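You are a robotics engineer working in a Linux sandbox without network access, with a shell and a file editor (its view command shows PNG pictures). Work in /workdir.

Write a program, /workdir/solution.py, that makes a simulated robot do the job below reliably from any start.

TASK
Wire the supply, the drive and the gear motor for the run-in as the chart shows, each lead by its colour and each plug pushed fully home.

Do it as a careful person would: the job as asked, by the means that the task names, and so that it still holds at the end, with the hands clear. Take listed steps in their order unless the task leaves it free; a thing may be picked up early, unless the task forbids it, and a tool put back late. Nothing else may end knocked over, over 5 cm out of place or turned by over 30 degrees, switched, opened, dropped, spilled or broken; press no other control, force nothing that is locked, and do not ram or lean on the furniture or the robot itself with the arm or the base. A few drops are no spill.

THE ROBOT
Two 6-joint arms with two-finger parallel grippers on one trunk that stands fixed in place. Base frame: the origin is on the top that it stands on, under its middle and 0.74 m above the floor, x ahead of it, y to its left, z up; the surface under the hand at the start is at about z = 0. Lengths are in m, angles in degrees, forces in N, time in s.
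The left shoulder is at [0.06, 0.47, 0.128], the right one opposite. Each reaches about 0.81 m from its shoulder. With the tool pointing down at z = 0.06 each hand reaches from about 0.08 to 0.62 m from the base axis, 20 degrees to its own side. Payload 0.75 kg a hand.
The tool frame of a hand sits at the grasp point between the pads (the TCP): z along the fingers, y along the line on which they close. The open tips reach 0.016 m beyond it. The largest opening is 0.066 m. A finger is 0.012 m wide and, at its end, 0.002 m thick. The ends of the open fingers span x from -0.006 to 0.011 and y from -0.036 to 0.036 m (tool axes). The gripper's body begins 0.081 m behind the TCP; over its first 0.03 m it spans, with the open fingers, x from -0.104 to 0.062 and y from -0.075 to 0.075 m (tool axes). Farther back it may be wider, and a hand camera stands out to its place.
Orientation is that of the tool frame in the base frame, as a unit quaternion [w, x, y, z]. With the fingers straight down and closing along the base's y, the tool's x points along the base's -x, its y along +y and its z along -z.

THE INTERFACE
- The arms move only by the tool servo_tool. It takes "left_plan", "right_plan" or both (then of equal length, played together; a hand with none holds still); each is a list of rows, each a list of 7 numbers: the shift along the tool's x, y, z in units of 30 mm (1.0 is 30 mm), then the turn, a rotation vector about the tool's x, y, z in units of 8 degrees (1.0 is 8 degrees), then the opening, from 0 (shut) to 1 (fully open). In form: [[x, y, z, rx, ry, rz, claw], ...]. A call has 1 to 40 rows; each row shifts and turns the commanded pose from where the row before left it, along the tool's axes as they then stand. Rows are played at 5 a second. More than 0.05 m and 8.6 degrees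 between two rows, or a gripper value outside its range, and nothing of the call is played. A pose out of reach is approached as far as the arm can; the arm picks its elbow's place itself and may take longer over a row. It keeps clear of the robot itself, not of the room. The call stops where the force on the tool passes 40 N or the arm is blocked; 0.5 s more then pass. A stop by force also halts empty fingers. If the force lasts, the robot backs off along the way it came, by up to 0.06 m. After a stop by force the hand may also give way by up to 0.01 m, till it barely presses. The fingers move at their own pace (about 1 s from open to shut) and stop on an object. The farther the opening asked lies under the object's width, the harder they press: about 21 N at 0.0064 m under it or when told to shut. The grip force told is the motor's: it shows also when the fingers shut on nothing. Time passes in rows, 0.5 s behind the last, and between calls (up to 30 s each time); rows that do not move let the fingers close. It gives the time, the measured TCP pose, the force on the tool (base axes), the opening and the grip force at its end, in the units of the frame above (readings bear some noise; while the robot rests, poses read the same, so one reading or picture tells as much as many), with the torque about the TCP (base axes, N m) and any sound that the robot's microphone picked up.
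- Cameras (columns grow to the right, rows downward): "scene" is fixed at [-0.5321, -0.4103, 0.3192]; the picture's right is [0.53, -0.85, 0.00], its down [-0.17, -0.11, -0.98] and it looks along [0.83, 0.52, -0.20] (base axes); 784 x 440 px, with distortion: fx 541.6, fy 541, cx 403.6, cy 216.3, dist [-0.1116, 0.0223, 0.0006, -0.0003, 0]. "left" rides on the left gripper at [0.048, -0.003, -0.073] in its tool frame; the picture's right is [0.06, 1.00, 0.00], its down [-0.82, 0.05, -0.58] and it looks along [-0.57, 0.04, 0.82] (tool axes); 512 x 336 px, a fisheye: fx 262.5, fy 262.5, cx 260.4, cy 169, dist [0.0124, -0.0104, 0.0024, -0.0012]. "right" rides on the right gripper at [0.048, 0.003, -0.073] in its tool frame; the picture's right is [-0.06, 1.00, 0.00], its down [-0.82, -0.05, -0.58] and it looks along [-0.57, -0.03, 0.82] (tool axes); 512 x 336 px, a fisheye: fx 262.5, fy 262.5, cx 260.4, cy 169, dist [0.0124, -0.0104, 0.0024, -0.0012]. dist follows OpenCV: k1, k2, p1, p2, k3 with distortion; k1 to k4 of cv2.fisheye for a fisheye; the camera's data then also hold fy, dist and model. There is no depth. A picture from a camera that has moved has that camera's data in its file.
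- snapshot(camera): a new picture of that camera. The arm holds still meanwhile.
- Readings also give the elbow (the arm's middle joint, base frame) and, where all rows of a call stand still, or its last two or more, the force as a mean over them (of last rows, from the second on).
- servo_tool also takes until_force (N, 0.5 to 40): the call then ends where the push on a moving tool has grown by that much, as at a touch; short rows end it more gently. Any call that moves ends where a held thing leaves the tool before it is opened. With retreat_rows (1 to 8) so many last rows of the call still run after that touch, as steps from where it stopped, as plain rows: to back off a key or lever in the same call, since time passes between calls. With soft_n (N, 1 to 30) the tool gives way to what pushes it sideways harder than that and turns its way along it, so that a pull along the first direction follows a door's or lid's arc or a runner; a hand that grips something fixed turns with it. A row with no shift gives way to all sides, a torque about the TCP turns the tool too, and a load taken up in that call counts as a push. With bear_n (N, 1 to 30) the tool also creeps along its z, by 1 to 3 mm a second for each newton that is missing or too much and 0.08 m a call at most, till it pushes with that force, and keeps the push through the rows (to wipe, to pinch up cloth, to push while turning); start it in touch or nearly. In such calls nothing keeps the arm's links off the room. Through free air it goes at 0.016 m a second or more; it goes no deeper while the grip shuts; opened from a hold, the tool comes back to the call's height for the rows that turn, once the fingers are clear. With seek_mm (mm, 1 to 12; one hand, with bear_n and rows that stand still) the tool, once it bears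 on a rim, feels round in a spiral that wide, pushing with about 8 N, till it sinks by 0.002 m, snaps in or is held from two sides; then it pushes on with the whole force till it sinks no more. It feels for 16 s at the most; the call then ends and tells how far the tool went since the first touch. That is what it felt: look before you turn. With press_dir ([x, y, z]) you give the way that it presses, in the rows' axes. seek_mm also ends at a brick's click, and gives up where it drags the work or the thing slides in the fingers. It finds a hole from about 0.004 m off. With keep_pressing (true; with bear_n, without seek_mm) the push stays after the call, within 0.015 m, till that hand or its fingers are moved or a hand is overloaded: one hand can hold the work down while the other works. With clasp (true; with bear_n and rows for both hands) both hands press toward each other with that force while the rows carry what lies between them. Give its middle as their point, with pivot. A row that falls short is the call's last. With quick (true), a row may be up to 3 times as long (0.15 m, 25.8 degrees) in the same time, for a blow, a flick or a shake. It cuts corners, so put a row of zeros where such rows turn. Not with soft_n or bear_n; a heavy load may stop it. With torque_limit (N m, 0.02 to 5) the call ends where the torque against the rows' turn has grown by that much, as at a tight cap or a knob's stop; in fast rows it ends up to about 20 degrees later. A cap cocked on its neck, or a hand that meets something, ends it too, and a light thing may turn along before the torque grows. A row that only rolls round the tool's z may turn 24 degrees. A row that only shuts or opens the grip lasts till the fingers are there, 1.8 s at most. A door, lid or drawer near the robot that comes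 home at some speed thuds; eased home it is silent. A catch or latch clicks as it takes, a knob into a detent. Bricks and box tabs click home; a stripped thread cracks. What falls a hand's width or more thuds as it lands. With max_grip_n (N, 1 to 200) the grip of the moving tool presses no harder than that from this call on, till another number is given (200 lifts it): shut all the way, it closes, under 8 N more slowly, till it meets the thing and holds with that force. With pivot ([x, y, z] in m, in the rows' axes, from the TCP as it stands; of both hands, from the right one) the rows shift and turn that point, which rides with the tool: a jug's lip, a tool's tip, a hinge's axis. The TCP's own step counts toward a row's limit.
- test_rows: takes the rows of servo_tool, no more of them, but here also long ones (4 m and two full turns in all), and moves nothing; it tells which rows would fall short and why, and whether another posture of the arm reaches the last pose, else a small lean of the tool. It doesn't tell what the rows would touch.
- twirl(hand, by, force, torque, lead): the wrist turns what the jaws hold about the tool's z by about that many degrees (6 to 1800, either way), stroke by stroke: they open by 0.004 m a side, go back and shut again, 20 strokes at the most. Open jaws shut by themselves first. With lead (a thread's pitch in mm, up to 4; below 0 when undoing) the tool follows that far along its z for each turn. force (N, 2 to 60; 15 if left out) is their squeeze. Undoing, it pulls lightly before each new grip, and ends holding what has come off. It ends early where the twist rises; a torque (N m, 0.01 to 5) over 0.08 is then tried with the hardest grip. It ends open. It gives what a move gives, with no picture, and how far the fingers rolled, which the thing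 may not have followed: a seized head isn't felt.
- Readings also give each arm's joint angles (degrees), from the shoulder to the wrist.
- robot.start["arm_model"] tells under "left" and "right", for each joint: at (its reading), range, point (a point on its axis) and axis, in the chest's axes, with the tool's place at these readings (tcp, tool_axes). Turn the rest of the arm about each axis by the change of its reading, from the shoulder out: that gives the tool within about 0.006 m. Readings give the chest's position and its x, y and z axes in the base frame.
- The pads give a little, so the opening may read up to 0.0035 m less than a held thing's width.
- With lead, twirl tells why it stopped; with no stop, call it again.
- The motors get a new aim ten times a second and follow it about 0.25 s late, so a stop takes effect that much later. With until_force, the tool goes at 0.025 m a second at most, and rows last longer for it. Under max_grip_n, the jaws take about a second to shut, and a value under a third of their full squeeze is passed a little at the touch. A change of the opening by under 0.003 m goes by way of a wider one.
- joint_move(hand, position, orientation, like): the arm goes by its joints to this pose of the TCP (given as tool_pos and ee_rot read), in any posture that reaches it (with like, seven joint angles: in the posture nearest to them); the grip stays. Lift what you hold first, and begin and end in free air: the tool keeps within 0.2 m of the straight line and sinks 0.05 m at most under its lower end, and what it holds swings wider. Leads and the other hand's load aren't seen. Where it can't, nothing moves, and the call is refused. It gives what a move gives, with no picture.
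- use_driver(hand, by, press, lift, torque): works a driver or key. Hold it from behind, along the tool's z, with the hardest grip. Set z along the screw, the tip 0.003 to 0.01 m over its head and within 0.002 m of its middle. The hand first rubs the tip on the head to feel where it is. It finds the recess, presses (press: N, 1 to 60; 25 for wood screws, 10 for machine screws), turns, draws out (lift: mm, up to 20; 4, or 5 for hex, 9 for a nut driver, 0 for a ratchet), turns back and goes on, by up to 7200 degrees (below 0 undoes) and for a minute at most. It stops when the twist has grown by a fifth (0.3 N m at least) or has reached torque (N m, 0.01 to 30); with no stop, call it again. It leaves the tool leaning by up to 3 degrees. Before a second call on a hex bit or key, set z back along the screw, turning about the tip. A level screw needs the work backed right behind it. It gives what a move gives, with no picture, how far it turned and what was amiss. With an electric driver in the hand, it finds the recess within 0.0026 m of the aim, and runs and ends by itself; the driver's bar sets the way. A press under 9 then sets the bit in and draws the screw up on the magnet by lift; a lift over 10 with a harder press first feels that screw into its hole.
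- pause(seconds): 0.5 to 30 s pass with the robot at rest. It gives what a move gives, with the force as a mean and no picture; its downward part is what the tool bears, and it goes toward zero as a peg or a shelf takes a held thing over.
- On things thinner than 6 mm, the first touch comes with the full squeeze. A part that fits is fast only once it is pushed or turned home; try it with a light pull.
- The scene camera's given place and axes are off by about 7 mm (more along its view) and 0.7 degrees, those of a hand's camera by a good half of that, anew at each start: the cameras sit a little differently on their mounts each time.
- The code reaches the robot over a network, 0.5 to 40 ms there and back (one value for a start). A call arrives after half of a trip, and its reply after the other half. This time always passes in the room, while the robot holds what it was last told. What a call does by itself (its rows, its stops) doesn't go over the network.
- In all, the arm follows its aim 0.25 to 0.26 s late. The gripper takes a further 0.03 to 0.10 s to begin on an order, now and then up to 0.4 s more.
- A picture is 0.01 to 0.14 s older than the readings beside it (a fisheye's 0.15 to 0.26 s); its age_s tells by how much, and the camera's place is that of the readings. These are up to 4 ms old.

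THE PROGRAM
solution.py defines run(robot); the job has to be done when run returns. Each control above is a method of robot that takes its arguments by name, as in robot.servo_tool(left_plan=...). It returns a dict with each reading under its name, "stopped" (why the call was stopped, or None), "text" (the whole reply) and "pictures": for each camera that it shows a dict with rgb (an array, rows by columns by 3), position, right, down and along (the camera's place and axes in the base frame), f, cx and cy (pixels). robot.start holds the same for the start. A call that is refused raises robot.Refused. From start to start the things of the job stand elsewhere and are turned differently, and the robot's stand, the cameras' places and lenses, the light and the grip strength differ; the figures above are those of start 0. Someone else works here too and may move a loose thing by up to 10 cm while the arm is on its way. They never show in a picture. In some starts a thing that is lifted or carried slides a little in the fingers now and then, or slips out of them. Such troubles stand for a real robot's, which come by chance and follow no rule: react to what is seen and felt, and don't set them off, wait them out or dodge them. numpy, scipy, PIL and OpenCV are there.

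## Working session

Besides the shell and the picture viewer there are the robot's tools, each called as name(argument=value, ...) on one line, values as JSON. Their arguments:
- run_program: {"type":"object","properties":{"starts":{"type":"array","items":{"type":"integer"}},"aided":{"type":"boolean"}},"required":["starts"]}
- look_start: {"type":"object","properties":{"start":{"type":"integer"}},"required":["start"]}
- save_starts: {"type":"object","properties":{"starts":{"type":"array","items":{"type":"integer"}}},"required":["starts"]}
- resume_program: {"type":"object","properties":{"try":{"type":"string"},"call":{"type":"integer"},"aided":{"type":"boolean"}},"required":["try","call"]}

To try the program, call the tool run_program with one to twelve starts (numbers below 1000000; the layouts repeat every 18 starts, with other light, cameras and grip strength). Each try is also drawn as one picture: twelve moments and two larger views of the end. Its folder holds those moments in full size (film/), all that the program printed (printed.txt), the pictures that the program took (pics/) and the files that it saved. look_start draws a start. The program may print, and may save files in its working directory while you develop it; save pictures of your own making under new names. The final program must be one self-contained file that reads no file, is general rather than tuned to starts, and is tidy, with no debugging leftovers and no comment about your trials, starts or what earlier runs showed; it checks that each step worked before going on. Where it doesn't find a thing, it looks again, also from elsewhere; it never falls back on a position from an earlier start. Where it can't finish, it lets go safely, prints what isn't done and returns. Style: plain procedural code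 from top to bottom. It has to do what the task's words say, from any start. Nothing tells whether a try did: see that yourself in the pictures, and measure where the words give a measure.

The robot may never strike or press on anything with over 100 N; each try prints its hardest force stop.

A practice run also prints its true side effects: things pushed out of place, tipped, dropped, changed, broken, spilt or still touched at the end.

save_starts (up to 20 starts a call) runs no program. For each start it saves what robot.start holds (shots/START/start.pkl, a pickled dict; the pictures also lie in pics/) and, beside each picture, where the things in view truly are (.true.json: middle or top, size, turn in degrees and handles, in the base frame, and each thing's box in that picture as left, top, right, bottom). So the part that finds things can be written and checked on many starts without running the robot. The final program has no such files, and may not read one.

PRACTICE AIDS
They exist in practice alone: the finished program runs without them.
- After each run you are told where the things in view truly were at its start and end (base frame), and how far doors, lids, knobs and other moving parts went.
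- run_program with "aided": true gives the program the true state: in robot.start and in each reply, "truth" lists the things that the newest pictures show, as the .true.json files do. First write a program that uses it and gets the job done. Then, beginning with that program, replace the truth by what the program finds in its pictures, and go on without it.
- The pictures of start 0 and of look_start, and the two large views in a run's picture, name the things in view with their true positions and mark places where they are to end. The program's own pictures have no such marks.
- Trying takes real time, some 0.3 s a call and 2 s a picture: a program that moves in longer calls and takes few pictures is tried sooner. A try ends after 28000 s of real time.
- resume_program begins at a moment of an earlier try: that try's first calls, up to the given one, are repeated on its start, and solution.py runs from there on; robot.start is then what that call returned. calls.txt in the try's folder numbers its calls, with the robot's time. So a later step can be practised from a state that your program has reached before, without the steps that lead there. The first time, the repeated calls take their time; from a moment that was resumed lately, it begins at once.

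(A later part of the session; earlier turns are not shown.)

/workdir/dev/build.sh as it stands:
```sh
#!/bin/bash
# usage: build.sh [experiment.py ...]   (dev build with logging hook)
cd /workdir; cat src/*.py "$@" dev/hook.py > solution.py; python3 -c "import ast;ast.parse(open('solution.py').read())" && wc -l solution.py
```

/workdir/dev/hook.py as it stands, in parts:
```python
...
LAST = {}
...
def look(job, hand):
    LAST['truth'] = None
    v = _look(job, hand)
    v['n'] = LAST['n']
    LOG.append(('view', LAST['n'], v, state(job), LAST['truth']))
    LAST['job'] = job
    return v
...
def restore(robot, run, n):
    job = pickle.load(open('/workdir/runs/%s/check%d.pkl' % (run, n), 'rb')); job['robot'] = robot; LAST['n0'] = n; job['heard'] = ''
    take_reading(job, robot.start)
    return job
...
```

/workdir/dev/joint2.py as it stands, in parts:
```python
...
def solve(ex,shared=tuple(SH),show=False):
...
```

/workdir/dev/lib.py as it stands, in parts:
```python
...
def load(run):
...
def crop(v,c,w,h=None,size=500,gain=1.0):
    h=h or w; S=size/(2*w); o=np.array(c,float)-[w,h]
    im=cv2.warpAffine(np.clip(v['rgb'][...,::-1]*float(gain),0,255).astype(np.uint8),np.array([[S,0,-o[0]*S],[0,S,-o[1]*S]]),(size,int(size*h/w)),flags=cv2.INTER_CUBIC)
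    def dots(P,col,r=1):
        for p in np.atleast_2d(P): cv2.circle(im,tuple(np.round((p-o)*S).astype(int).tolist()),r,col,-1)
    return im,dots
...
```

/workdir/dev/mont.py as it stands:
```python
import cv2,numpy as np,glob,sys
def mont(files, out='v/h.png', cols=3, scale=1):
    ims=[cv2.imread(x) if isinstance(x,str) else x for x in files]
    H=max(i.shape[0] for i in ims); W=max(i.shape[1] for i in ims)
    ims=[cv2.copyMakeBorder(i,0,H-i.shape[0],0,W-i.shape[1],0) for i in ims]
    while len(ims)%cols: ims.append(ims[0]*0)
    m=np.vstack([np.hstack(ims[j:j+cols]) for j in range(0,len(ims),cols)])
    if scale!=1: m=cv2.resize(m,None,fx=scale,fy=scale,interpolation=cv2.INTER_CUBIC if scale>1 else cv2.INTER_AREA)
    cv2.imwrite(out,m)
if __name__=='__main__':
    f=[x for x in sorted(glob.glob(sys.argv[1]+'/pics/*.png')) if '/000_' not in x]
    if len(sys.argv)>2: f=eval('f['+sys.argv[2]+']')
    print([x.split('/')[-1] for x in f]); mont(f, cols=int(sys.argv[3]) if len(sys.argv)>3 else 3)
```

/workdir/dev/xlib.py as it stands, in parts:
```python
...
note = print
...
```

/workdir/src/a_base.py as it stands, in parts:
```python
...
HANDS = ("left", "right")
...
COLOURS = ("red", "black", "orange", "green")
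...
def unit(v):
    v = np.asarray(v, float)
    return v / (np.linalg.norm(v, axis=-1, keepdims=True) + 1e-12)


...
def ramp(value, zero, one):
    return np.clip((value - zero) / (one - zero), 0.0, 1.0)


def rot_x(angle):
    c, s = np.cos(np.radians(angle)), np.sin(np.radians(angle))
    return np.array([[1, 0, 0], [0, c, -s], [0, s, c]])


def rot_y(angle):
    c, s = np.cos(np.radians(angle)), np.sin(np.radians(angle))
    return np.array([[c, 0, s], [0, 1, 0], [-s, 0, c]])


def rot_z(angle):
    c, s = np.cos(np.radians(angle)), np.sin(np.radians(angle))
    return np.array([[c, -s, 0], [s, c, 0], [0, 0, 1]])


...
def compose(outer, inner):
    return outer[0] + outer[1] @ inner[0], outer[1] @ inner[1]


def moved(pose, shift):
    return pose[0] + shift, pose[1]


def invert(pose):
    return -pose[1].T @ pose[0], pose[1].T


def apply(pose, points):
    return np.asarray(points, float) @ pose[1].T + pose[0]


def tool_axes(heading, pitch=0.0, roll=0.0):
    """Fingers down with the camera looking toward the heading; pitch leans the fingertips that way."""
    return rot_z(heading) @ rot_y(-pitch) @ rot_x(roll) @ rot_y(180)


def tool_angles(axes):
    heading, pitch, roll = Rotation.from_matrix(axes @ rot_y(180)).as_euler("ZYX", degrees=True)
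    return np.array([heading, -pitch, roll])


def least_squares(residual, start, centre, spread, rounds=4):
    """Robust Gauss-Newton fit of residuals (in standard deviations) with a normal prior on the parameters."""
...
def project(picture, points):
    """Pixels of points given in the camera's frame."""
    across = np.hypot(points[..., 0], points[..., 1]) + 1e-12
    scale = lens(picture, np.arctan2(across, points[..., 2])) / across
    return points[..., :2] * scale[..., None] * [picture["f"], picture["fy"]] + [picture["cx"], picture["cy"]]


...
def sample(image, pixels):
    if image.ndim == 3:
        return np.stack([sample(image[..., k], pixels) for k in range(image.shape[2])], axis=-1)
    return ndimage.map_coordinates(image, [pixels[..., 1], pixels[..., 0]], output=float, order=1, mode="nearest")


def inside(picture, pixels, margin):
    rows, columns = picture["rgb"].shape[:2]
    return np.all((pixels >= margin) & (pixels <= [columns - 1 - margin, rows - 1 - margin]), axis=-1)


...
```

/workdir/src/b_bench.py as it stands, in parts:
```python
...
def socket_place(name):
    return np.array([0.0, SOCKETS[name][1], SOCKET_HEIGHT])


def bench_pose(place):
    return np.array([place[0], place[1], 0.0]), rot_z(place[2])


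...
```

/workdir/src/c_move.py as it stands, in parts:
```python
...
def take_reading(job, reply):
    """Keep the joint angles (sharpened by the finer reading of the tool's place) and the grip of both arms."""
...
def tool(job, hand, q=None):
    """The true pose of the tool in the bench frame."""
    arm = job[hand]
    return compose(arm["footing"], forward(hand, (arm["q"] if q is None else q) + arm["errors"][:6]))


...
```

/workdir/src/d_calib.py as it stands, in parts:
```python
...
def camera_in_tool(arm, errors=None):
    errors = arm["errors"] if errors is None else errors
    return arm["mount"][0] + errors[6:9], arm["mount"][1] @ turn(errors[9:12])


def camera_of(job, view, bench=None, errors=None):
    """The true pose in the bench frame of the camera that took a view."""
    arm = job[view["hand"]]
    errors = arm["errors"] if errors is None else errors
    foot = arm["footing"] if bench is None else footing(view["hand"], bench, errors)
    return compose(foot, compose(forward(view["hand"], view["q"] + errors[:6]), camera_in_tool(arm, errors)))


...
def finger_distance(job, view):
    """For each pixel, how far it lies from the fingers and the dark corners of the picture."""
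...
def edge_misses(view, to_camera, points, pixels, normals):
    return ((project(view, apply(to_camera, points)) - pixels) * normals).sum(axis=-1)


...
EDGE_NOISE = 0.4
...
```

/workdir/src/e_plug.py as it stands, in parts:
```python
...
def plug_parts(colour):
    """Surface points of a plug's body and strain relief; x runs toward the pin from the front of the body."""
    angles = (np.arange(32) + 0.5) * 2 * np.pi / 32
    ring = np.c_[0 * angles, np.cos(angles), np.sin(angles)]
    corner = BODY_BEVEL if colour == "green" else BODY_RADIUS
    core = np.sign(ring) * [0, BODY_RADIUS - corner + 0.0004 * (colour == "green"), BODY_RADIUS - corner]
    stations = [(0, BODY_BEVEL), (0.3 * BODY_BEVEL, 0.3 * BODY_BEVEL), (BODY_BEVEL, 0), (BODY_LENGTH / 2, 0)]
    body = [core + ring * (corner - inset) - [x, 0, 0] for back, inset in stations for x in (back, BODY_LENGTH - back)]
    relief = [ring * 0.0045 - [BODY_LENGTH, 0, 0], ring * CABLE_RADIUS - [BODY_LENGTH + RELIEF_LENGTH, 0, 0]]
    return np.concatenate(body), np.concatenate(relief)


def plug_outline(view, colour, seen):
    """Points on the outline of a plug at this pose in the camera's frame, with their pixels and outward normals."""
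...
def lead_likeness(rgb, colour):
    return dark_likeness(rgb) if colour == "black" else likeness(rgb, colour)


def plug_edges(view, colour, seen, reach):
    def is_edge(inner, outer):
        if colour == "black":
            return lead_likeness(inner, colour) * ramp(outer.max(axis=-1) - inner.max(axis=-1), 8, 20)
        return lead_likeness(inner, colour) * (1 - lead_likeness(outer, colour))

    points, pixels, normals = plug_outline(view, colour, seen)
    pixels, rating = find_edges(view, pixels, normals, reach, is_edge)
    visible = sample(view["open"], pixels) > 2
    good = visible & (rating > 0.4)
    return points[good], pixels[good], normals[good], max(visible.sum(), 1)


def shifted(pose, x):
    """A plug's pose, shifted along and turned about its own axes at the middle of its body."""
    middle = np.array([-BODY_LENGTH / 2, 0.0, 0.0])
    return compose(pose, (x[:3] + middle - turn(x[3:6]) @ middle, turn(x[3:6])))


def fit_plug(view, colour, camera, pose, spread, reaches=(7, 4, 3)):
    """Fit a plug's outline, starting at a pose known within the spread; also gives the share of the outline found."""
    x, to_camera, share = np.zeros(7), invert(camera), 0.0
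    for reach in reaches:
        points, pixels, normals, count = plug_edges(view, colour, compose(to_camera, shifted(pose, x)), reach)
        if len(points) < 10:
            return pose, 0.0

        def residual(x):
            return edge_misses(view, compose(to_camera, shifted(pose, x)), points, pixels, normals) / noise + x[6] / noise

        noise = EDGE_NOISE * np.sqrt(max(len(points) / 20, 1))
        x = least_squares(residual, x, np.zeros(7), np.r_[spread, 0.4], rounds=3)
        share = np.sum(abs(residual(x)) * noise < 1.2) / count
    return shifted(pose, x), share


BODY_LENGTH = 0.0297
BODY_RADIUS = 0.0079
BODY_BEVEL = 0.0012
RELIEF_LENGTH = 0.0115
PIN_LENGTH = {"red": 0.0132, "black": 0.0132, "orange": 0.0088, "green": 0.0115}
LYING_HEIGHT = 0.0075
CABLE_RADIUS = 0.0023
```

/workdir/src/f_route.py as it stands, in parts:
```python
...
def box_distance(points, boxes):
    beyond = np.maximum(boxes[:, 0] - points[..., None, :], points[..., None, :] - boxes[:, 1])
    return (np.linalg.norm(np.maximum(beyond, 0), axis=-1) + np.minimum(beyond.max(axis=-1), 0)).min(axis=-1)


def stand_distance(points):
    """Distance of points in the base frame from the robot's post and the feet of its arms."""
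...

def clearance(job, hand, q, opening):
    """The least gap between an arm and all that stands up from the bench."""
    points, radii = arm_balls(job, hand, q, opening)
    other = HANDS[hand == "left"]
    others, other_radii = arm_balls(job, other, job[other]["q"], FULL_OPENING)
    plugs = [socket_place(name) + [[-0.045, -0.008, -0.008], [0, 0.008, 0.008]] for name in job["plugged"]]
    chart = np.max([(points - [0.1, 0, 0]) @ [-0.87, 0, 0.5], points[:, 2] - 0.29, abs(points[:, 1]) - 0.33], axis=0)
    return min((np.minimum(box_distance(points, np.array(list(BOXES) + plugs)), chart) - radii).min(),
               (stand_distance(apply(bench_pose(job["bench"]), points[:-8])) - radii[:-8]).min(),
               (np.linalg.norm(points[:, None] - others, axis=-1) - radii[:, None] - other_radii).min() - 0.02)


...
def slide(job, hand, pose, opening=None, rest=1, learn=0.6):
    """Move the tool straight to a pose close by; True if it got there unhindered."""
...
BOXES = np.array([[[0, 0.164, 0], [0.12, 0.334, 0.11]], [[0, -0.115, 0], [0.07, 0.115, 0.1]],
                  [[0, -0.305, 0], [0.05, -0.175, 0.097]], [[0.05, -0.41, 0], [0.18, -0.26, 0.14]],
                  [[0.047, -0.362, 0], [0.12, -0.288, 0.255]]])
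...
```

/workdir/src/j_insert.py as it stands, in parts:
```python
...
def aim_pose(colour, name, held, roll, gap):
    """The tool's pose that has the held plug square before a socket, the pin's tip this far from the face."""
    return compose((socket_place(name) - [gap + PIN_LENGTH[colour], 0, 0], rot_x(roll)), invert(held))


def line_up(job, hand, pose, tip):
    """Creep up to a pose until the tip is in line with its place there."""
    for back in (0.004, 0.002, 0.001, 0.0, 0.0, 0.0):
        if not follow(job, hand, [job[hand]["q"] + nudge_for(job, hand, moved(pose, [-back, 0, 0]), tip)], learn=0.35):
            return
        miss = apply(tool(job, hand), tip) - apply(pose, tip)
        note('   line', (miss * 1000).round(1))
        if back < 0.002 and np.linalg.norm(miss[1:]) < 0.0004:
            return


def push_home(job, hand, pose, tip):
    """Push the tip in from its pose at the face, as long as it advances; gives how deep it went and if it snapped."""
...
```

View /workdir/v/h.png

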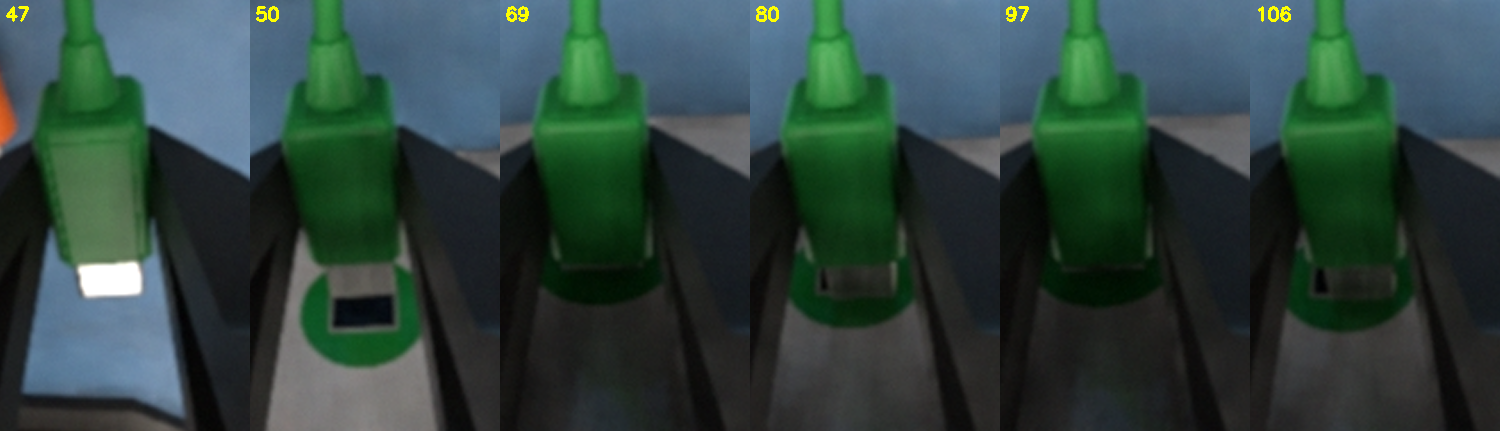

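```bash
cd /workdir; cat > /tmp/a.py <<'E'
import sys; sys.path.insert(0,'/workdir/dev')
from lib import *
job,V,C=load('018_start0'); ims=[]; job['plugged']=[]
for h in HANDS: job[h]['fingers']=True
for c in C:
    if c[1] in (65,66,67,68): take_reading(job,c[4]); print(c[1],clearance(job,'right',job['right']['q'],0.015),tool(job,'right')[0],tool_angles(tool(job,'right')[1]))
T=(np.zeros(3),tool_axes(0))
for v,(x,z,p) in ((V[17],(0,0,0)),(V[18],(12.3,-13.3,10.5)),(V[19],(12.3,-13.3,10.5)),(V[19],(13.8,-14.3,11.5))):
    v['open']=finger_distance(job,v)
    held=compose(T,(np.array([x,0,z])/1000,rot_y(p)))
    seen=compose(invert(camera_in_tool(job['right'])),held) if v is not V[17] else compose(invert(camera_of(job,v)),(np.array([-.1907,.1334,.0075]),rot_z(98.8)))
    im,d=crop(v,project(v,apply(seen,[-0.012,0,0])),40,80,size=380,gain=1.5)
    d(plug_outline(v,'green',seen)[1],(255,255,0)); d(plug_edges(v,'green',seen,4)[1],(0,255,255)); d(project(v,apply(seen,[[0.012,y,z] for y in (-0.006,0.006) for z in (-0.0023,0.0023)])),(255,0,255),2); ims.append(im)
    print(tool(job,'right',v['q'])[0],tool_angles(tool(job,'right',v['q'])[1]))
mont(ims,cols=4)
E
python3 /tmp/a.py
```

```text
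65 0.0034325829900862387 [-0.018 -0.082  0.062] [ 0.265  5.009 -0.48 ]
66 0.0013360237720944773 [-0.016 -0.082  0.061] [ 0.948  4.796 -0.64 ]
67 0.0012615339452324709 [-0.016 -0.082  0.061] [ 0.349  4.608 -0.637]
68 0.0011656257858145974 [-0.016 -0.082  0.062] [ 0.467  4.458 -0.848]
[-0.189  0.118  0.04 ] [98.492 14.786  0.09 ]
[-0.187  0.12   0.079] [98.786 15.523 -0.204]
[-0.041 -0.082  0.059] [-0.39  14.913  0.138]
[-0.041 -0.082  0.059] [-0.39  14.913  0.138]
```

View /workdir/v/h.png

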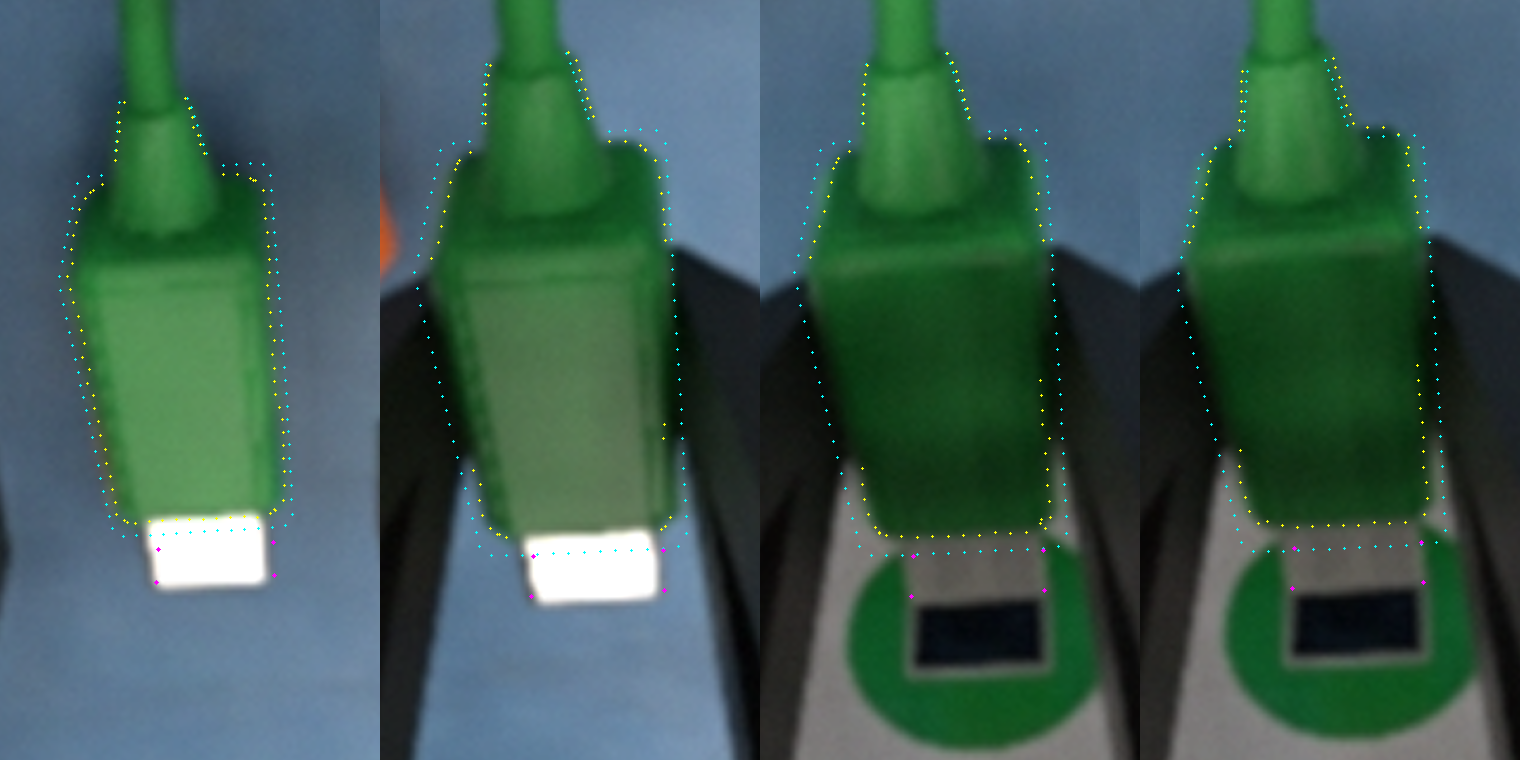

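```bash
cd /workdir; cat > dev/t_shape2.py <<'E'
import sys; sys.path.insert(0,'/workdir/dev')
from lib import *
import lib
from scipy.optimize import least_squares as lsq
job,V,C=load('018_start0')
for h in HANDS: job[h]['fingers']=True
SH=[28,7.8,7.2,1.8,4.5,2.3,11.5]
def parts(colour):
    L,w,h,bv,thick,thin,rl=np.array(SH)/1000
    angles = (np.arange(32) + 0.5) * 2 * np.pi / 32
    ring = np.c_[0 * angles, np.cos(angles), np.sin(angles)]
    core = np.sign(ring) * [0, w - bv, h - bv]
    st = [(0, bv), (0.3 * bv, 0.3 * bv), (bv, 0), (L / 2, 0)]
    body = [core + ring * (bv - inset) - [x, 0, 0] for back, inset in st for x in (back, L - back)]
    return np.concatenate(body), np.concatenate([ring * thick - [L, 0, 0], ring * thin - [L + rl, 0, 0]])
lib.plug_parts=parts
T=(np.zeros(3),tool_axes(0)); obs=[]
for k,v in enumerate(V):
    v['open']=finger_distance(job,v)
    if k in (16,17): obs.append([v,camera_of(job,v),(np.array([-.1907,.1334,.0075]),rot_z(98.8)),[.003,.003,.0003,0.2,0.2,5]])
    if k in (18,19): obs.append([v,camera_in_tool(job['right']),compose(T,(np.array([12.3,0,-13.3])/1000,rot_y(10.5))),[.002,.0003,.001,0.3,1,1]])
for name in ('009_start0','009_start3','009_start5'):
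    j=pickle.load(open(f'dev/cal_{name}.pkl','rb')); tb=invert(bench_pose(j['bench']))
    for v in j['views']:
        cam=camera_of(j,v)
        for t in v['truth'] or []:
            if t['name']=='green plug' and t['tilt']==90:
                c=apply(tb,t['centre']); c[2]=0.0075; px=project(v,apply(invert(cam),c))
                if inside(v,px,25) and sample(v['open'],px[None])[0]>30 and np.linalg.norm(c-cam[0])<0.24:
                    pose,sh=max([fit_plug(v,'green',cam,(c+rot_z(t['yaw']+f)[:,0]*0.014,rot_z(t['yaw']+f)),[.004,.004,.0001,.1,.1,5]) for f in (90,-90)],key=lambda r:r[1])
                    if sh>0.6: obs.append([v,cam,pose,[.003,.003,.0003,0.2,0.2,5]])
print(len(obs)); sh0=np.array(SH,float)
for it in range(4):
    A=0;b=0;out=[]
    for o in obs:
        v,cam,p0,SP=o; pose,share=fit_plug(v,'green',cam,p0,SP,(5,3)); out.append((pose,share))
        pts,px,nr,n=plug_edges(v,'green',compose(invert(cam),pose),3)
        def dist(shape,x):
            SH[:]=shape; s=compose(invert(cam),shifted(pose,x))
            H=[cv2.convexHull((project(v,apply(s,p))*100).astype(np.float32)) for p in parts('green')]
            return np.array([max(cv2.pointPolygonTest(h,tuple((q*100).tolist()),True) for h in H)/100 for q in px])
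        r=dist(sh0,np.zeros(6)); Jx=np.array([(dist(sh0,d)-r)*10 for d in np.diag(SP)*0.1]+[0.15+0*r]).T
        Jsh=np.array([(dist(sh0+d,np.zeros(6))-r)/0.05 for d in np.eye(7)*0.05]).T; SH[:]=sh0
        w=1/np.sqrt(1+(r/0.8)**2); r=r*w; Jx*=w[:,None]; Jsh*=w[:,None]
        Ci=np.linalg.inv(Jx@Jx.T+0.16*np.eye(len(r))); A=A+Jsh.T@Ci@Jsh; b=b+Jsh.T@Ci@r
    sh0=sh0-np.linalg.solve(A+np.eye(7),b); SH[:]=sh0; print(sh0.round(2),np.round([o[1] for o in out],2))
ims=[]
for o,(pose,sh) in list(zip(obs,out))[1:5]:
    v,cam=o[:2]; seen=compose(invert(cam),pose); s=0.11/np.linalg.norm(seen[0])
    if o[3][1]<0.001:
        for p in (pose,fit_plug(v,'green',cam,o[2],[.004,.001,.004,.3,10,2])[0]):
            p=compose(T,p); print(p[0]*1000,Rotation.from_matrix(p[1]).as_euler('ZYX',degrees=True))
    im,d=crop(v,project(v,apply(seen,[-0.012,0,0])),int(40*s),int(75*s),size=380,gain=1.5)
    d(plug_outline(v,'green',seen)[1],(255,255,0)); d(plug_edges(v,'green',seen,4)[1],(0,255,255)); d(project(v,apply(seen,[[0.0125,y,z] for y in (-0.006,0.006) for z in (-0.0023,0.0023)])),(255,0,255),2); ims.append(im)
mont(ims,cols=4)
E
python3 dev/t_shape2.py
```

```text
8
[28.64  7.63  7.22  2.    4.57  2.22 11.29] [0.92 0.94 0.7  0.76 0.83 0.7  0.67 0.57]
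[29.18  7.54  7.06  2.1   4.56  2.14 11.13] [0.96 0.94 0.72 0.86 0.83 0.69 0.66 0.58]
[29.49  7.45  6.9   2.1   4.48  2.17 10.85] [1.   0.98 0.74 0.96 0.86 0.83 0.69 0.66]
[29.74  7.4   6.76  2.09  4.47  2.21 10.58] [1.   0.97 0.74 0.97 0.82 0.81 0.69 0.67]
[ 12.218  -0.277 -13.29 ] [-0.853  9.851 -0.104]
[ 12.621  -0.265 -13.157] [-0.699  8.253 -0.065]
[ 11.855  -0.2   -12.947] [-0.343  9.114 -0.247]
[ 12.899  -0.283 -13.564] [ 0.112  4.978 -0.087]
```

View /workdir/v/h.png

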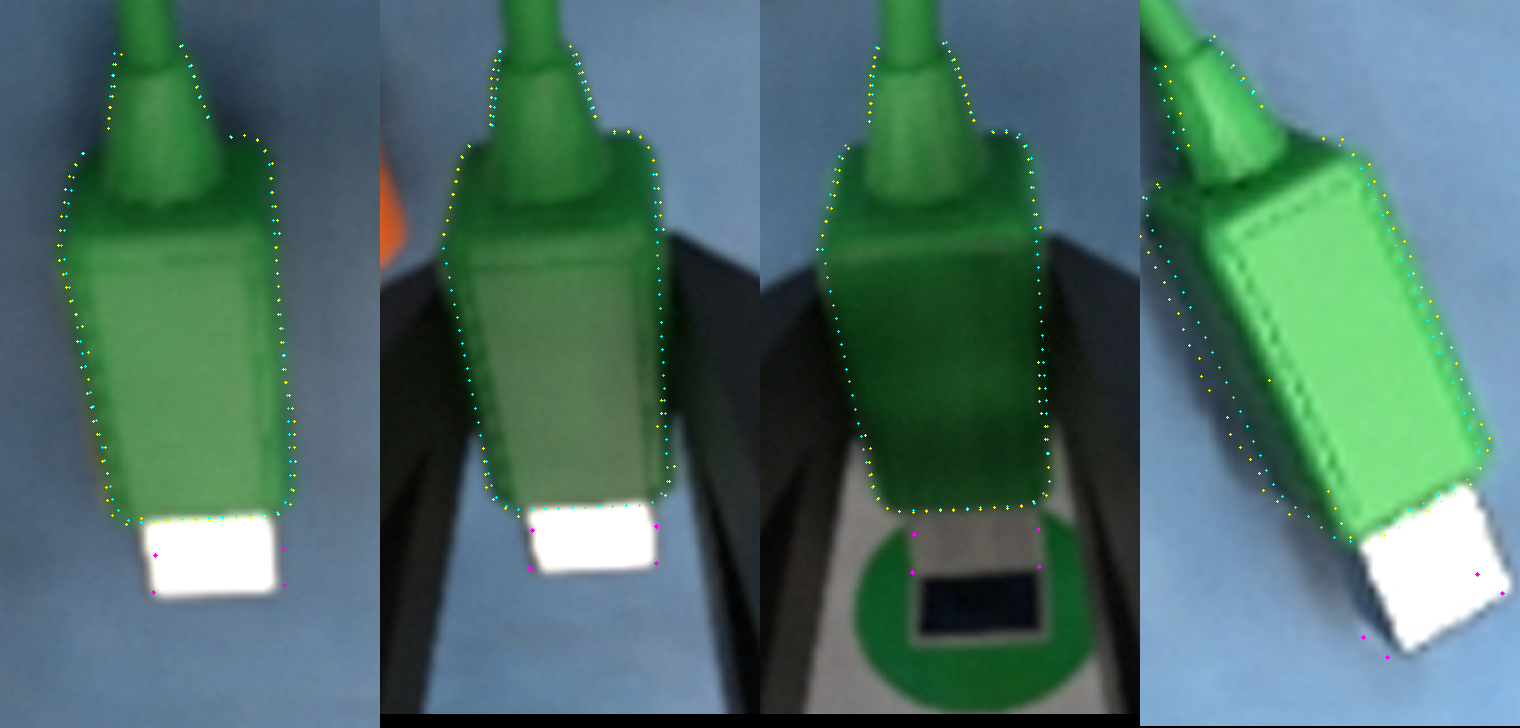

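```bash
cd /workdir; python3 - <<'E'
def sub(f,a,b,n=1):
    s=open(f).read(); assert a in s,(f,a); open(f,'w').write(s.replace(a,b))
sub('src/e_plug.py','''    corner = BODY_BEVEL if colour == "green" else BODY_RADIUS
    core = np.sign(ring) * [0, BODY_RADIUS - corner + 0.0004 * (colour == "green"), BODY_RADIUS - corner]
    stations = [(0, BODY_BEVEL), (0.3 * BODY_BEVEL, 0.3 * BODY_BEVEL), (BODY_BEVEL, 0), (BODY_LENGTH / 2, 0)]
''','''    half_width, half_height, corner, bevel = BOX_BODY if colour == "green" else ROUND_BODY
    core = np.sign(ring) * [0, half_width - corner, half_height - corner]
    stations = [(0, bevel), (0.3 * bevel, 0.3 * bevel), (bevel, 0), (BODY_LENGTH / 2, 0)]
''')
sub('src/e_plug.py','''BODY_RADIUS = 0.0079
BODY_BEVEL = 0.0012
RELIEF_LENGTH = 0.0115''','''ROUND_BODY = (0.0079, 0.0079, 0.0079, 0.0012)
BOX_BODY = (0.0074, 0.0068, 0.002, 0.002)
RELIEF_LENGTH = 0.011''')
sub('src/e_plug.py','"green": 0.0115','"green": 0.0122')
sub('src/j_insert.py',"        note('   line', (miss * 1000).round(1))\n","")
E
cat > dev/x5.py <<'E'

def run(robot):
    job = restore(robot, '018_start0', 49)
    hand, colour, name = 'right', 'green', 'ENCODER'
    held = compose((np.zeros(3), tool_axes(0)), (np.array([0.0122, -0.0002, -0.0132]), rot_y(10)))
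    tip = apply(held, [PIN_LENGTH[colour], 0, 0])
    for dp, dr in ((0, 0), (6, 0), (0, 6), (10, 0)):
        pose = aim_pose(colour, name, held, 0, 0)
        axes = rot_x(dr) @ rot_y(-dp) @ pose[1]; pose = apply(pose, tip) - axes @ tip, axes
        slide(job, hand, moved(pose, [-0.01, 0, 0]))
        line_up(job, hand, moved(pose, [-0.002, 0, 0]), tip)
        print(dp, dr, push_home(job, hand, pose, tip))
        v = look(job, hand); print([(t['centre'], t['tilt']) for t in LAST['truth'] if t['name'] == 'green plug'][0])
        slide(job, hand, moved(pose, [-0.02, 0, 0]), learn=0)
        v = look(job, hand); print([(t['centre'], t['tilt']) for t in LAST['truth'] if t['name'] == 'green plug'][0], tool_angles(tool(job, hand)[1]))
E
dev/build.sh dev/xlib.py dev/x5.py
```

```text
1046 solution.py
```

resume_program(try="runs/018_start0", call=49, aided=true)

```text
start 0: the program ran to its end; ended at 192 s after 60 calls; force stops 0; side effects: ri green lead a is still touched; picture: runs/019_start0/film.png
truly, at the start (base frame, m): red lead middle [0.143, 0.141, 0.003]; red plug middle [0.181, 0.318, 0.008], turned -11.0 degrees; red plug middle [0.112, -0.037, 0.008], turned 176.0 degrees; black lead middle [0.174, 0.03, 0.003]; black plug middle [0.19, 0.207, 0.008], turned -12.0 degrees; black plug middle [0.183, -0.149, 0.008], turned -175.0 degrees; orange lead middle [0.082, -0.028, 0.007]; orange plug middle [0.082, 0.145, 0.008], turned -176.0 degrees; orange plug middle [0.027, -0.196, 0.008], turned 172.0 degrees; green lead middle [0.073, -0.065, 0.003]; green plug middle [0.046, 0.112, 0.008], turned 8.0 degrees; green plug middle [0.097, -0.241, 0.008], turned -178.0 degrees; wiring chart middle [0.516, -0.015, 0.142],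 turned -109.0 degrees
truly, at the end (base frame, m): red lead middle [0.143, 0.141, 0.003]; red plug middle [0.181, 0.318, 0.008], turned -11.0 degrees; red plug middle [0.112, -0.037, 0.008], turned 176.0 degrees; black lead middle [0.174, 0.03, 0.003]; black plug middle [0.19, 0.207, 0.008], turned -12.0 degrees; black plug middle [0.183, -0.149, 0.008], turned -175.0 degrees; orange lead middle [0.083, -0.028, 0.007]; orange plug middle [0.082, 0.145, 0.008], turned -176.0 degrees; orange plug middle [0.027, -0.195, 0.008], turned 171.0 degrees; green lead middle [0.081, -0.12, 0.013]; green plug middle [0.181, -0.091, 0.049], turned -91.0 degrees; green plug middle [0.101, -0.263, 0.008], turned -166.0 degrees; wiring chart middle [0.516, -0.015, 0.142], turned -109.0 degrees
   push 2 [0.3 0.4 0.1] [-3.7 -7.2  0.2]
   push 5 [0.6 0.7 0.1] [-6.9 -5.8  3.5]
   push 8 [0.8 0.9 0.2] [-9.8 -9.4  4.7]
0 0 (np.float64(0.0007817555167216814), False)
([0.211, -0.091, 0.048], 86)
([0.189, -0.093, 0.047], 87) [-0.1502 10.1194 -0.1606]
   push 2 [ 0.9 -0.2  0.1] [-2.  -5.9  0.6]
   push 5 [1.8 0.3 0. ] [ -6.3 -10.3   1.3]
   push 8 [ 2.7  0.5 -0.1] [ -7.8 -10.7   3.5]
   push 11 [4.9 0.5 0.1] [ -9.6 -13.4   5. ]
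   push 14 [ 5.5  0.6 -0. ] [-10.9  -7.4   6.2]
   push 17 [ 6.7  0.7 -0. ] [-13.4 -12.7   4.7]
   push 20 [ 7.3  0.8 -0.6] [-14.3 -14.9   6.9]
   push 23 [ 7.8  1.1 -1. ] [-16.4 -11.7   7.9]
   push 26 [ 8.6  1.1 -1. ] [-19.2 -15.5   8. ]
   push 29 [ 9.7  1.3 -0.8] [-20.8 -13.4   8.9]
   !! call 25 None [('heard', 'snap')]
   push 32 [10.8  1.4 -1.4] [-23.1 -17.3  12.5]
6 0 (np.float64(0.010834050918471894), True)
([0.22, -0.091, 0.045], 98)
   !! call 27 None [('heard', 'pop')]
([0.191, -0.091, 0.045], 93) [-0.1098 15.9266  0.082 ]
   push 2 [ 0.8 -0.1  0.7] [-2.8 -6.7  0.7]
   push 5 [ 1.2 -0.   0.4] [-7.1 -9.2  3.6]
   push 8 [1.3 0.2 0.4] [-8.6 -9.7  2.5]
0 6 (np.float64(0.0013314302357771632), False)
([0.211, -0.092, 0.049], 88)
([0.19, -0.093, 0.047], 89) [-1.3016  9.8836  6.003 ]
   push 2 [0.9 0.  0.2] [-2.6 -8.   0.5]
   push 5 [2.  0.2 0. ] [-4.3 -6.4  1.5]
   push 8 [3.  0.4 0.3] [-7.7 -8.2  4.8]
   push 11 [4.8 0.5 0.2] [ -8.6 -11.    2.9]
   push 14 [4.9 0.6 0.1] [-10.8 -11.4   4.1]
   push 17 [ 5.7  0.9 -0. ] [-13.4  -9.    6.6]
   push 20 [ 6.2  1.  -0.2] [-14.8 -10.7   4.8]
   push 23 [ 7.   1.2 -1.1] [-18.3 -12.6   5.4]
   push 26 [ 7.4  1.3 -1.7] [-20.  -11.6  12.5]
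   push 29 [ 7.7  1.2 -2.1] [-23.2 -17.    6.4]
   push 32 [ 8.1  1.4 -2.1] [-23.3 -14.6   8.2]
   push 35 [ 9.8  1.4 -3.3] [-25.  -17.1   7.3]
   push 38 [13.1  1.3 -3.7] [-25.4 -15.8   9.1]
   push 41 [16.2  1.  -4.9] [-23.4 -15.2   4. ]
   push 44 [18.1  1.2 -5.3] [-26.4 -17.    5.6]
10 0 (np.float64(0.01814494452601127), False)
([0.217, -0.091, 0.044], 101)
([0.181, -0.091, 0.049], 97) [-0.2134 19.9482  0.0723]
cpu 1 s, robot time 192.2, calls 60
```

```bash
cd /workdir; python3 - <<'E'
s=open('src/e_plug.py').read()
a=s.index('def fit_plug('); b=s.index('BODY_LENGTH = ')
s=s[:a]+'''def fit_plug(view, colour, camera, pose, spread, reaches=(7, 4, 3), touching=False):
    """Fit a plug's outline, starting at a pose known within the spread; also gives the share of the outline found.

    The outline may seem a little swollen, most at the sides.  A touching plug has the tip of its pin on the face.
    """
    def misses(x):
        sideways = abs(points[:, 1]) / LYING_HEIGHT
        swell = x[6] + sideways ** 2 * (x[7] + x[8] * (1 + 2 * points[:, 0] / BODY_LENGTH))
        return edge_misses(view, compose(to_camera, shifted(pose, x)), points, pixels, normals) + swell

    def residual(x):
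        gap = apply(shifted(pose, x), [PIN_LENGTH[colour], 0, 0])[0] - 0.0004
        return np.r_[misses(x) / (EDGE_NOISE * np.sqrt(max(len(points) / 25, 1))), touching * gap / 0.0004]

    x, to_camera, share = np.zeros(9), invert(camera), 0.0
    for reach in reaches:
        points, pixels, normals, count = plug_edges(view, colour, compose(to_camera, shifted(pose, x)), reach)
        if len(points) < 10:
            return pose, 0.0
        x = least_squares(residual, x, np.zeros(9), np.r_[spread, 0.25, 0.5, 0.4], rounds=3)
        share = np.sum(abs(misses(x)) < 1.2) / count
    return shifted(pose, x), share


'''+s[b:]
s=s.replace("max(visible.sum(), 1)","max(visible.sum(), len(good) // 2, 1)")
open('src/e_plug.py','w').write(s)
s=open('src/f_route.py').read()
s=s.replace('''def clearance(job''','''def standing_boxes(job):
    plugs = [socket_place(name) + [[-0.045, -0.009, -0.009], [0, 0.009, 0.009]] for name in job["plugged"]]
    return np.array(list(BOXES) + plugs)


def clearance(job''').replace('''    plugs = [socket_place(name) + [[-0.045, -0.008, -0.008], [0, 0.008, 0.008]] for name in job["plugged"]]
''','').replace('np.array(list(BOXES) + plugs)), chart)','standing_boxes(job)), chart)')
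open('src/f_route.py','w').write(s)
E
cat > src/h_find.py <<'E'


# ---------------------------------------------------------------- finding the leads

def on_map(layer, points):
    return sample(layer, (points[..., 1::-1] - MAP_GRID[0, 0, ::-1]) / MAP_CELL)


def in_sight(job, view, camera, points):
    """Which points near the bench the view shows from above, with nothing in the way."""
    seen = apply(invert(camera), points)
    pixels, sight = project(view, seen), camera[0] - points
    shown = inside(view, pixels, 2) & (unit(seen)[..., 2] > 0.3) & (unit(sight)[..., 2] > 0.5)
    shown[shown] = sample(view["open"], pixels[shown]) > 2
    for rise in (0.0, 0.018, 0.036, 0.046, 0.07, 0.095, 0.14):
        between = points[shown] + sight[shown] * np.minimum(rise / sight[shown][:, 2:], 1)
        shown[shown] = ((box_distance(between, standing_boxes(job)) > 0.002)
                        & (stand_distance(apply(bench_pose(job["bench"]), between)) > 0.002))
    return shown


def overhead(job, view, camera, height):
    """The view as from straight above at this height: which cells of the map it shows, and their colours."""
    points = np.dstack([MAP_GRID, np.full(MAP_GRID.shape[:2], height)])
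    shown = in_sight(job, view, camera, points)
    return shown, sample(view["image"], project(view, apply(invert(camera), points[shown])))


def lying(place, heading, height):
    return np.r_[place[:2], height], rot_z(heading)


def heading_of(pose):
    return np.degrees(np.arctan2(pose[1][1, 0], pose[1][0, 0]))


def middle_of(plug):
    return apply(plug, [-BODY_LENGTH / 2, 0, 0])


def fit_lying(view, camera, colour, plug):
    plug, share = fit_plug(view, colour, camera, plug, [0.005, 0.005, 0.0003, 0.1, 0.5, 8], (8, 4, 3))
    return lying(plug[0], heading_of(plug), LYING_HEIGHT), share


def plugs_in(view, camera, colour, layer):
    """The plugs of a colour in a view, as thick patches with a cable leaving them, each with how well it fits."""
    mask = cv2.morphologyEx((layer > 0.5).astype(np.uint8), cv2.MORPH_CLOSE, np.ones((3, 3)))
    thickness = ndimage.gaussian_filter(cv2.distanceTransform(mask, cv2.DIST_L2, 5), 1.0) * MAP_CELL
    peaks = (thickness == ndimage.maximum_filter(thickness, 15)) & (thickness > 0.0052) & (thickness < 0.016)
    headings, plugs = np.arange(0, 360, 5), []
    ways = np.c_[np.cos(np.radians(headings)), np.sin(np.radians(headings))]
    for peak, thick in list(zip(MAP_GRID[peaks], thickness[peaks]))[:8]:
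        middle = MAP_GRID[(np.linalg.norm(MAP_GRID - peak, axis=-1) < 0.016) & (thickness > 0.65 * thick)].mean(axis=0)
        tails = on_map(layer, middle - ways[:, None] * np.linspace(0.02, 0.034, 8)[:, None]).mean(axis=1)
        tails = ndimage.gaussian_filter1d(tails, 1.0, mode="wrap")
        best = np.flatnonzero((tails == ndimage.maximum_filter1d(tails, 9, mode="wrap")) & (tails > max(0.25, 0.6 * tails.max())))
        fits = [fit_lying(view, camera, colour, lying(middle + ways[k] * BODY_LENGTH / 2, headings[k], LYING_HEIGHT))
                for k in best[:3]]
        fits = [(plug, share * ramp(on_map(layer, apply(plug, TAIL_POINTS)).mean(), 0.2, 0.6)) for plug, share in fits]
        plugs += sorted(fits, key=lambda fit: -fit[1])[:1]
    return [(plug, share) for plug, share in plugs if share > 0.5]


def notice(job, view):
    """Bring the map of the cables and the list of the lying plugs up to date with a view."""
    camera = camera_of(job, view)
    shown, colours = overhead(job, view, camera, CABLE_RADIUS)
    for colour in COLOURS:
        job["map"][colour][shown] = lead_likeness(colours, colour)
    shown, colours = overhead(job, view, camera, LYING_HEIGHT)
    for colour in COLOURS:
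        layer = np.zeros(shown.shape)
        layer[shown] = lead_likeness(colours, colour)
        found = plugs_in(view, camera, colour, layer)
        for plug, share in job["lying"][colour]:
            body = apply(plug, np.linspace([-0.005, 0, 0], [-0.025, 0, 0], 5))
            gone = on_map(shown * (1 - layer), body).mean() > 0.6
            if not gone and all(np.linalg.norm(middle_of(plug) - middle_of(new)) > 0.014 for new, _ in found):
                found.append((plug, share))
        job["lying"][colour] = sorted(found, key=lambda fit: -fit[1])


def forget(job, colour):
    job["map"][colour], job["lying"][colour] = np.zeros(MAP_GRID.shape[:2]), []


def cable_spots(job, colour):
    """Poses on straight, bare stretches of a cable, each with how clear it lies."""
    layers = job["map"]
    crowd = np.max([layers[each] for each in COLOURS], axis=0)
    offsets = np.stack(np.meshgrid(*[np.arange(-7, 8) * MAP_CELL] * 2, indexing="ij"), axis=-1)
    scores = []
    for heading in range(0, 180, 10):
        along, across = np.moveaxis(abs(offsets @ rot_z(heading)[:2, :2]), -1, 0)
        line = ramp(along, 0.012, 0.01) * ramp(across, 0.002, 0.0)
        flanks = ramp(along, 0.009, 0.007) * ramp(abs(across - 0.009), 0.003, 0.002)
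        scores.append(cv2.filter2D(layers[colour], -1, line / line.sum()) - 1.5 * cv2.filter2D(crowd, -1, flanks / flanks.sum()))
    score, headings, spots = np.max(scores, axis=0), 10 * np.argmax(scores, axis=0), []
    while score.max() > 0.35:
        cell = np.unravel_index(np.argmax(score), score.shape)
        spots.append((lying(MAP_GRID[cell], headings[cell], CABLE_RADIUS), score[cell]))
        score[max(cell[0] - 4, 0):cell[0] + 5, max(cell[1] - 4, 0):cell[1] + 5] = 0
    return spots


def crowding(job, colour, points):
    """How much of these places the other leads cover."""
    return np.max([on_map(job["map"][other], points) for other in COLOURS if other != colour], axis=0).mean()


MAP_CELL = 0.002
MAP_GRID = np.stack(np.meshgrid(np.arange(-0.36, 0.08, MAP_CELL), np.arange(-0.5, 0.5, MAP_CELL), indexing="ij"), axis=-1)
TAIL_POINTS = np.linspace([-0.033, 0, 0], [-0.044, 0, 0], 5)
E
cat >> dev/lib.py <<'E'
TOT={'red':0.054,'black':0.054,'orange':0.050,'green':0.053}
def draw_map(job,spots=False,S=1.5):
    im=np.full(MAP_GRID.shape[:2]+(3,),235.)
    BG={'red':(0,0,220),'black':(0,0,0),'orange':(0,140,255),'green':(0,160,0)}
    for c in COLOURS: a=job['map'][c][...,None]; im=im*(1-a)+a*BG[c]
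    im=cv2.resize(im[::-1,::-1].astype(np.uint8),None,fx=S,fy=S); H,W=im.shape[:2]
    P=lambda p:(int(W-1-(p[1]-MAP_GRID[0,0,1])/MAP_CELL*S),int(H-1-(p[0]-MAP_GRID[0,0,0])/MAP_CELL*S))
    for b in BOXES: cv2.rectangle(im,P(b[0]),P(b[1]),(150,150,150))
    for c in COLOURS:
        for p,s in job['lying'][c]: cv2.arrowedLine(im,P(middle_of(p)),P(apply(p,[0.02,0,0])),(255,0,255),1,tipLength=0.3); cv2.putText(im,'%s%d'%(c[0],s*100),P(apply(p,[0.02,0,0])),0,0.4,(255,0,0))
        if spots:
            for p,s in cable_spots(job,c): cv2.line(im,P(apply(p,[0,.005,0])),P(apply(p,[0,-.005,0])),(255,200,0))
    return im
E
cat > /tmp/a.py <<'E'
import sys; sys.path.insert(0,'/workdir/dev')
from lib import *
ims=[]
for name in ('009_start0','009_start3','009_start5',0,1,2):
    job=pickle.load(open(f'dev/cal_{name}.pkl','rb')); tb=invert(bench_pose(job['bench'])); job['map']={}; job['lying']={}
    for c in COLOURS: forget(job,c)
    t=time.time()
    for v in job['views']: notice(job,v)
    print(name,round(time.time()-t,1),{c:len(job['lying'][c]) for c in COLOURS})
    ims.append(draw_map(job,True))
mont(ims,cols=2)
E
export OMP_NUM_THREADS=1 OPENBLAS_NUM_THREADS=1; python3 /tmp/a.py
```

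```text
009_start0 19.1 {'red': 2, 'black': 4, 'orange': 2, 'green': 2}
009_start3 17.8 {'red': 3, 'black': 5, 'orange': 2, 'green': 5}
009_start5 16.7 {'red': 2, 'black': 5, 'orange': 3, 'green': 2}Traceback (most recent call last):
  File "/tmp/a.py", line 8, in <module>
    for v in job['views']: notice(job,v)
                           ~~~~~~^^^^^^^
  File "<string>", line 937, in notice
  File "<string>", line 894, in overhead
  File "<string>", line 886, in in_sight
  File "<string>", line 702, in standing_boxes
KeyError: 'plugged'
```

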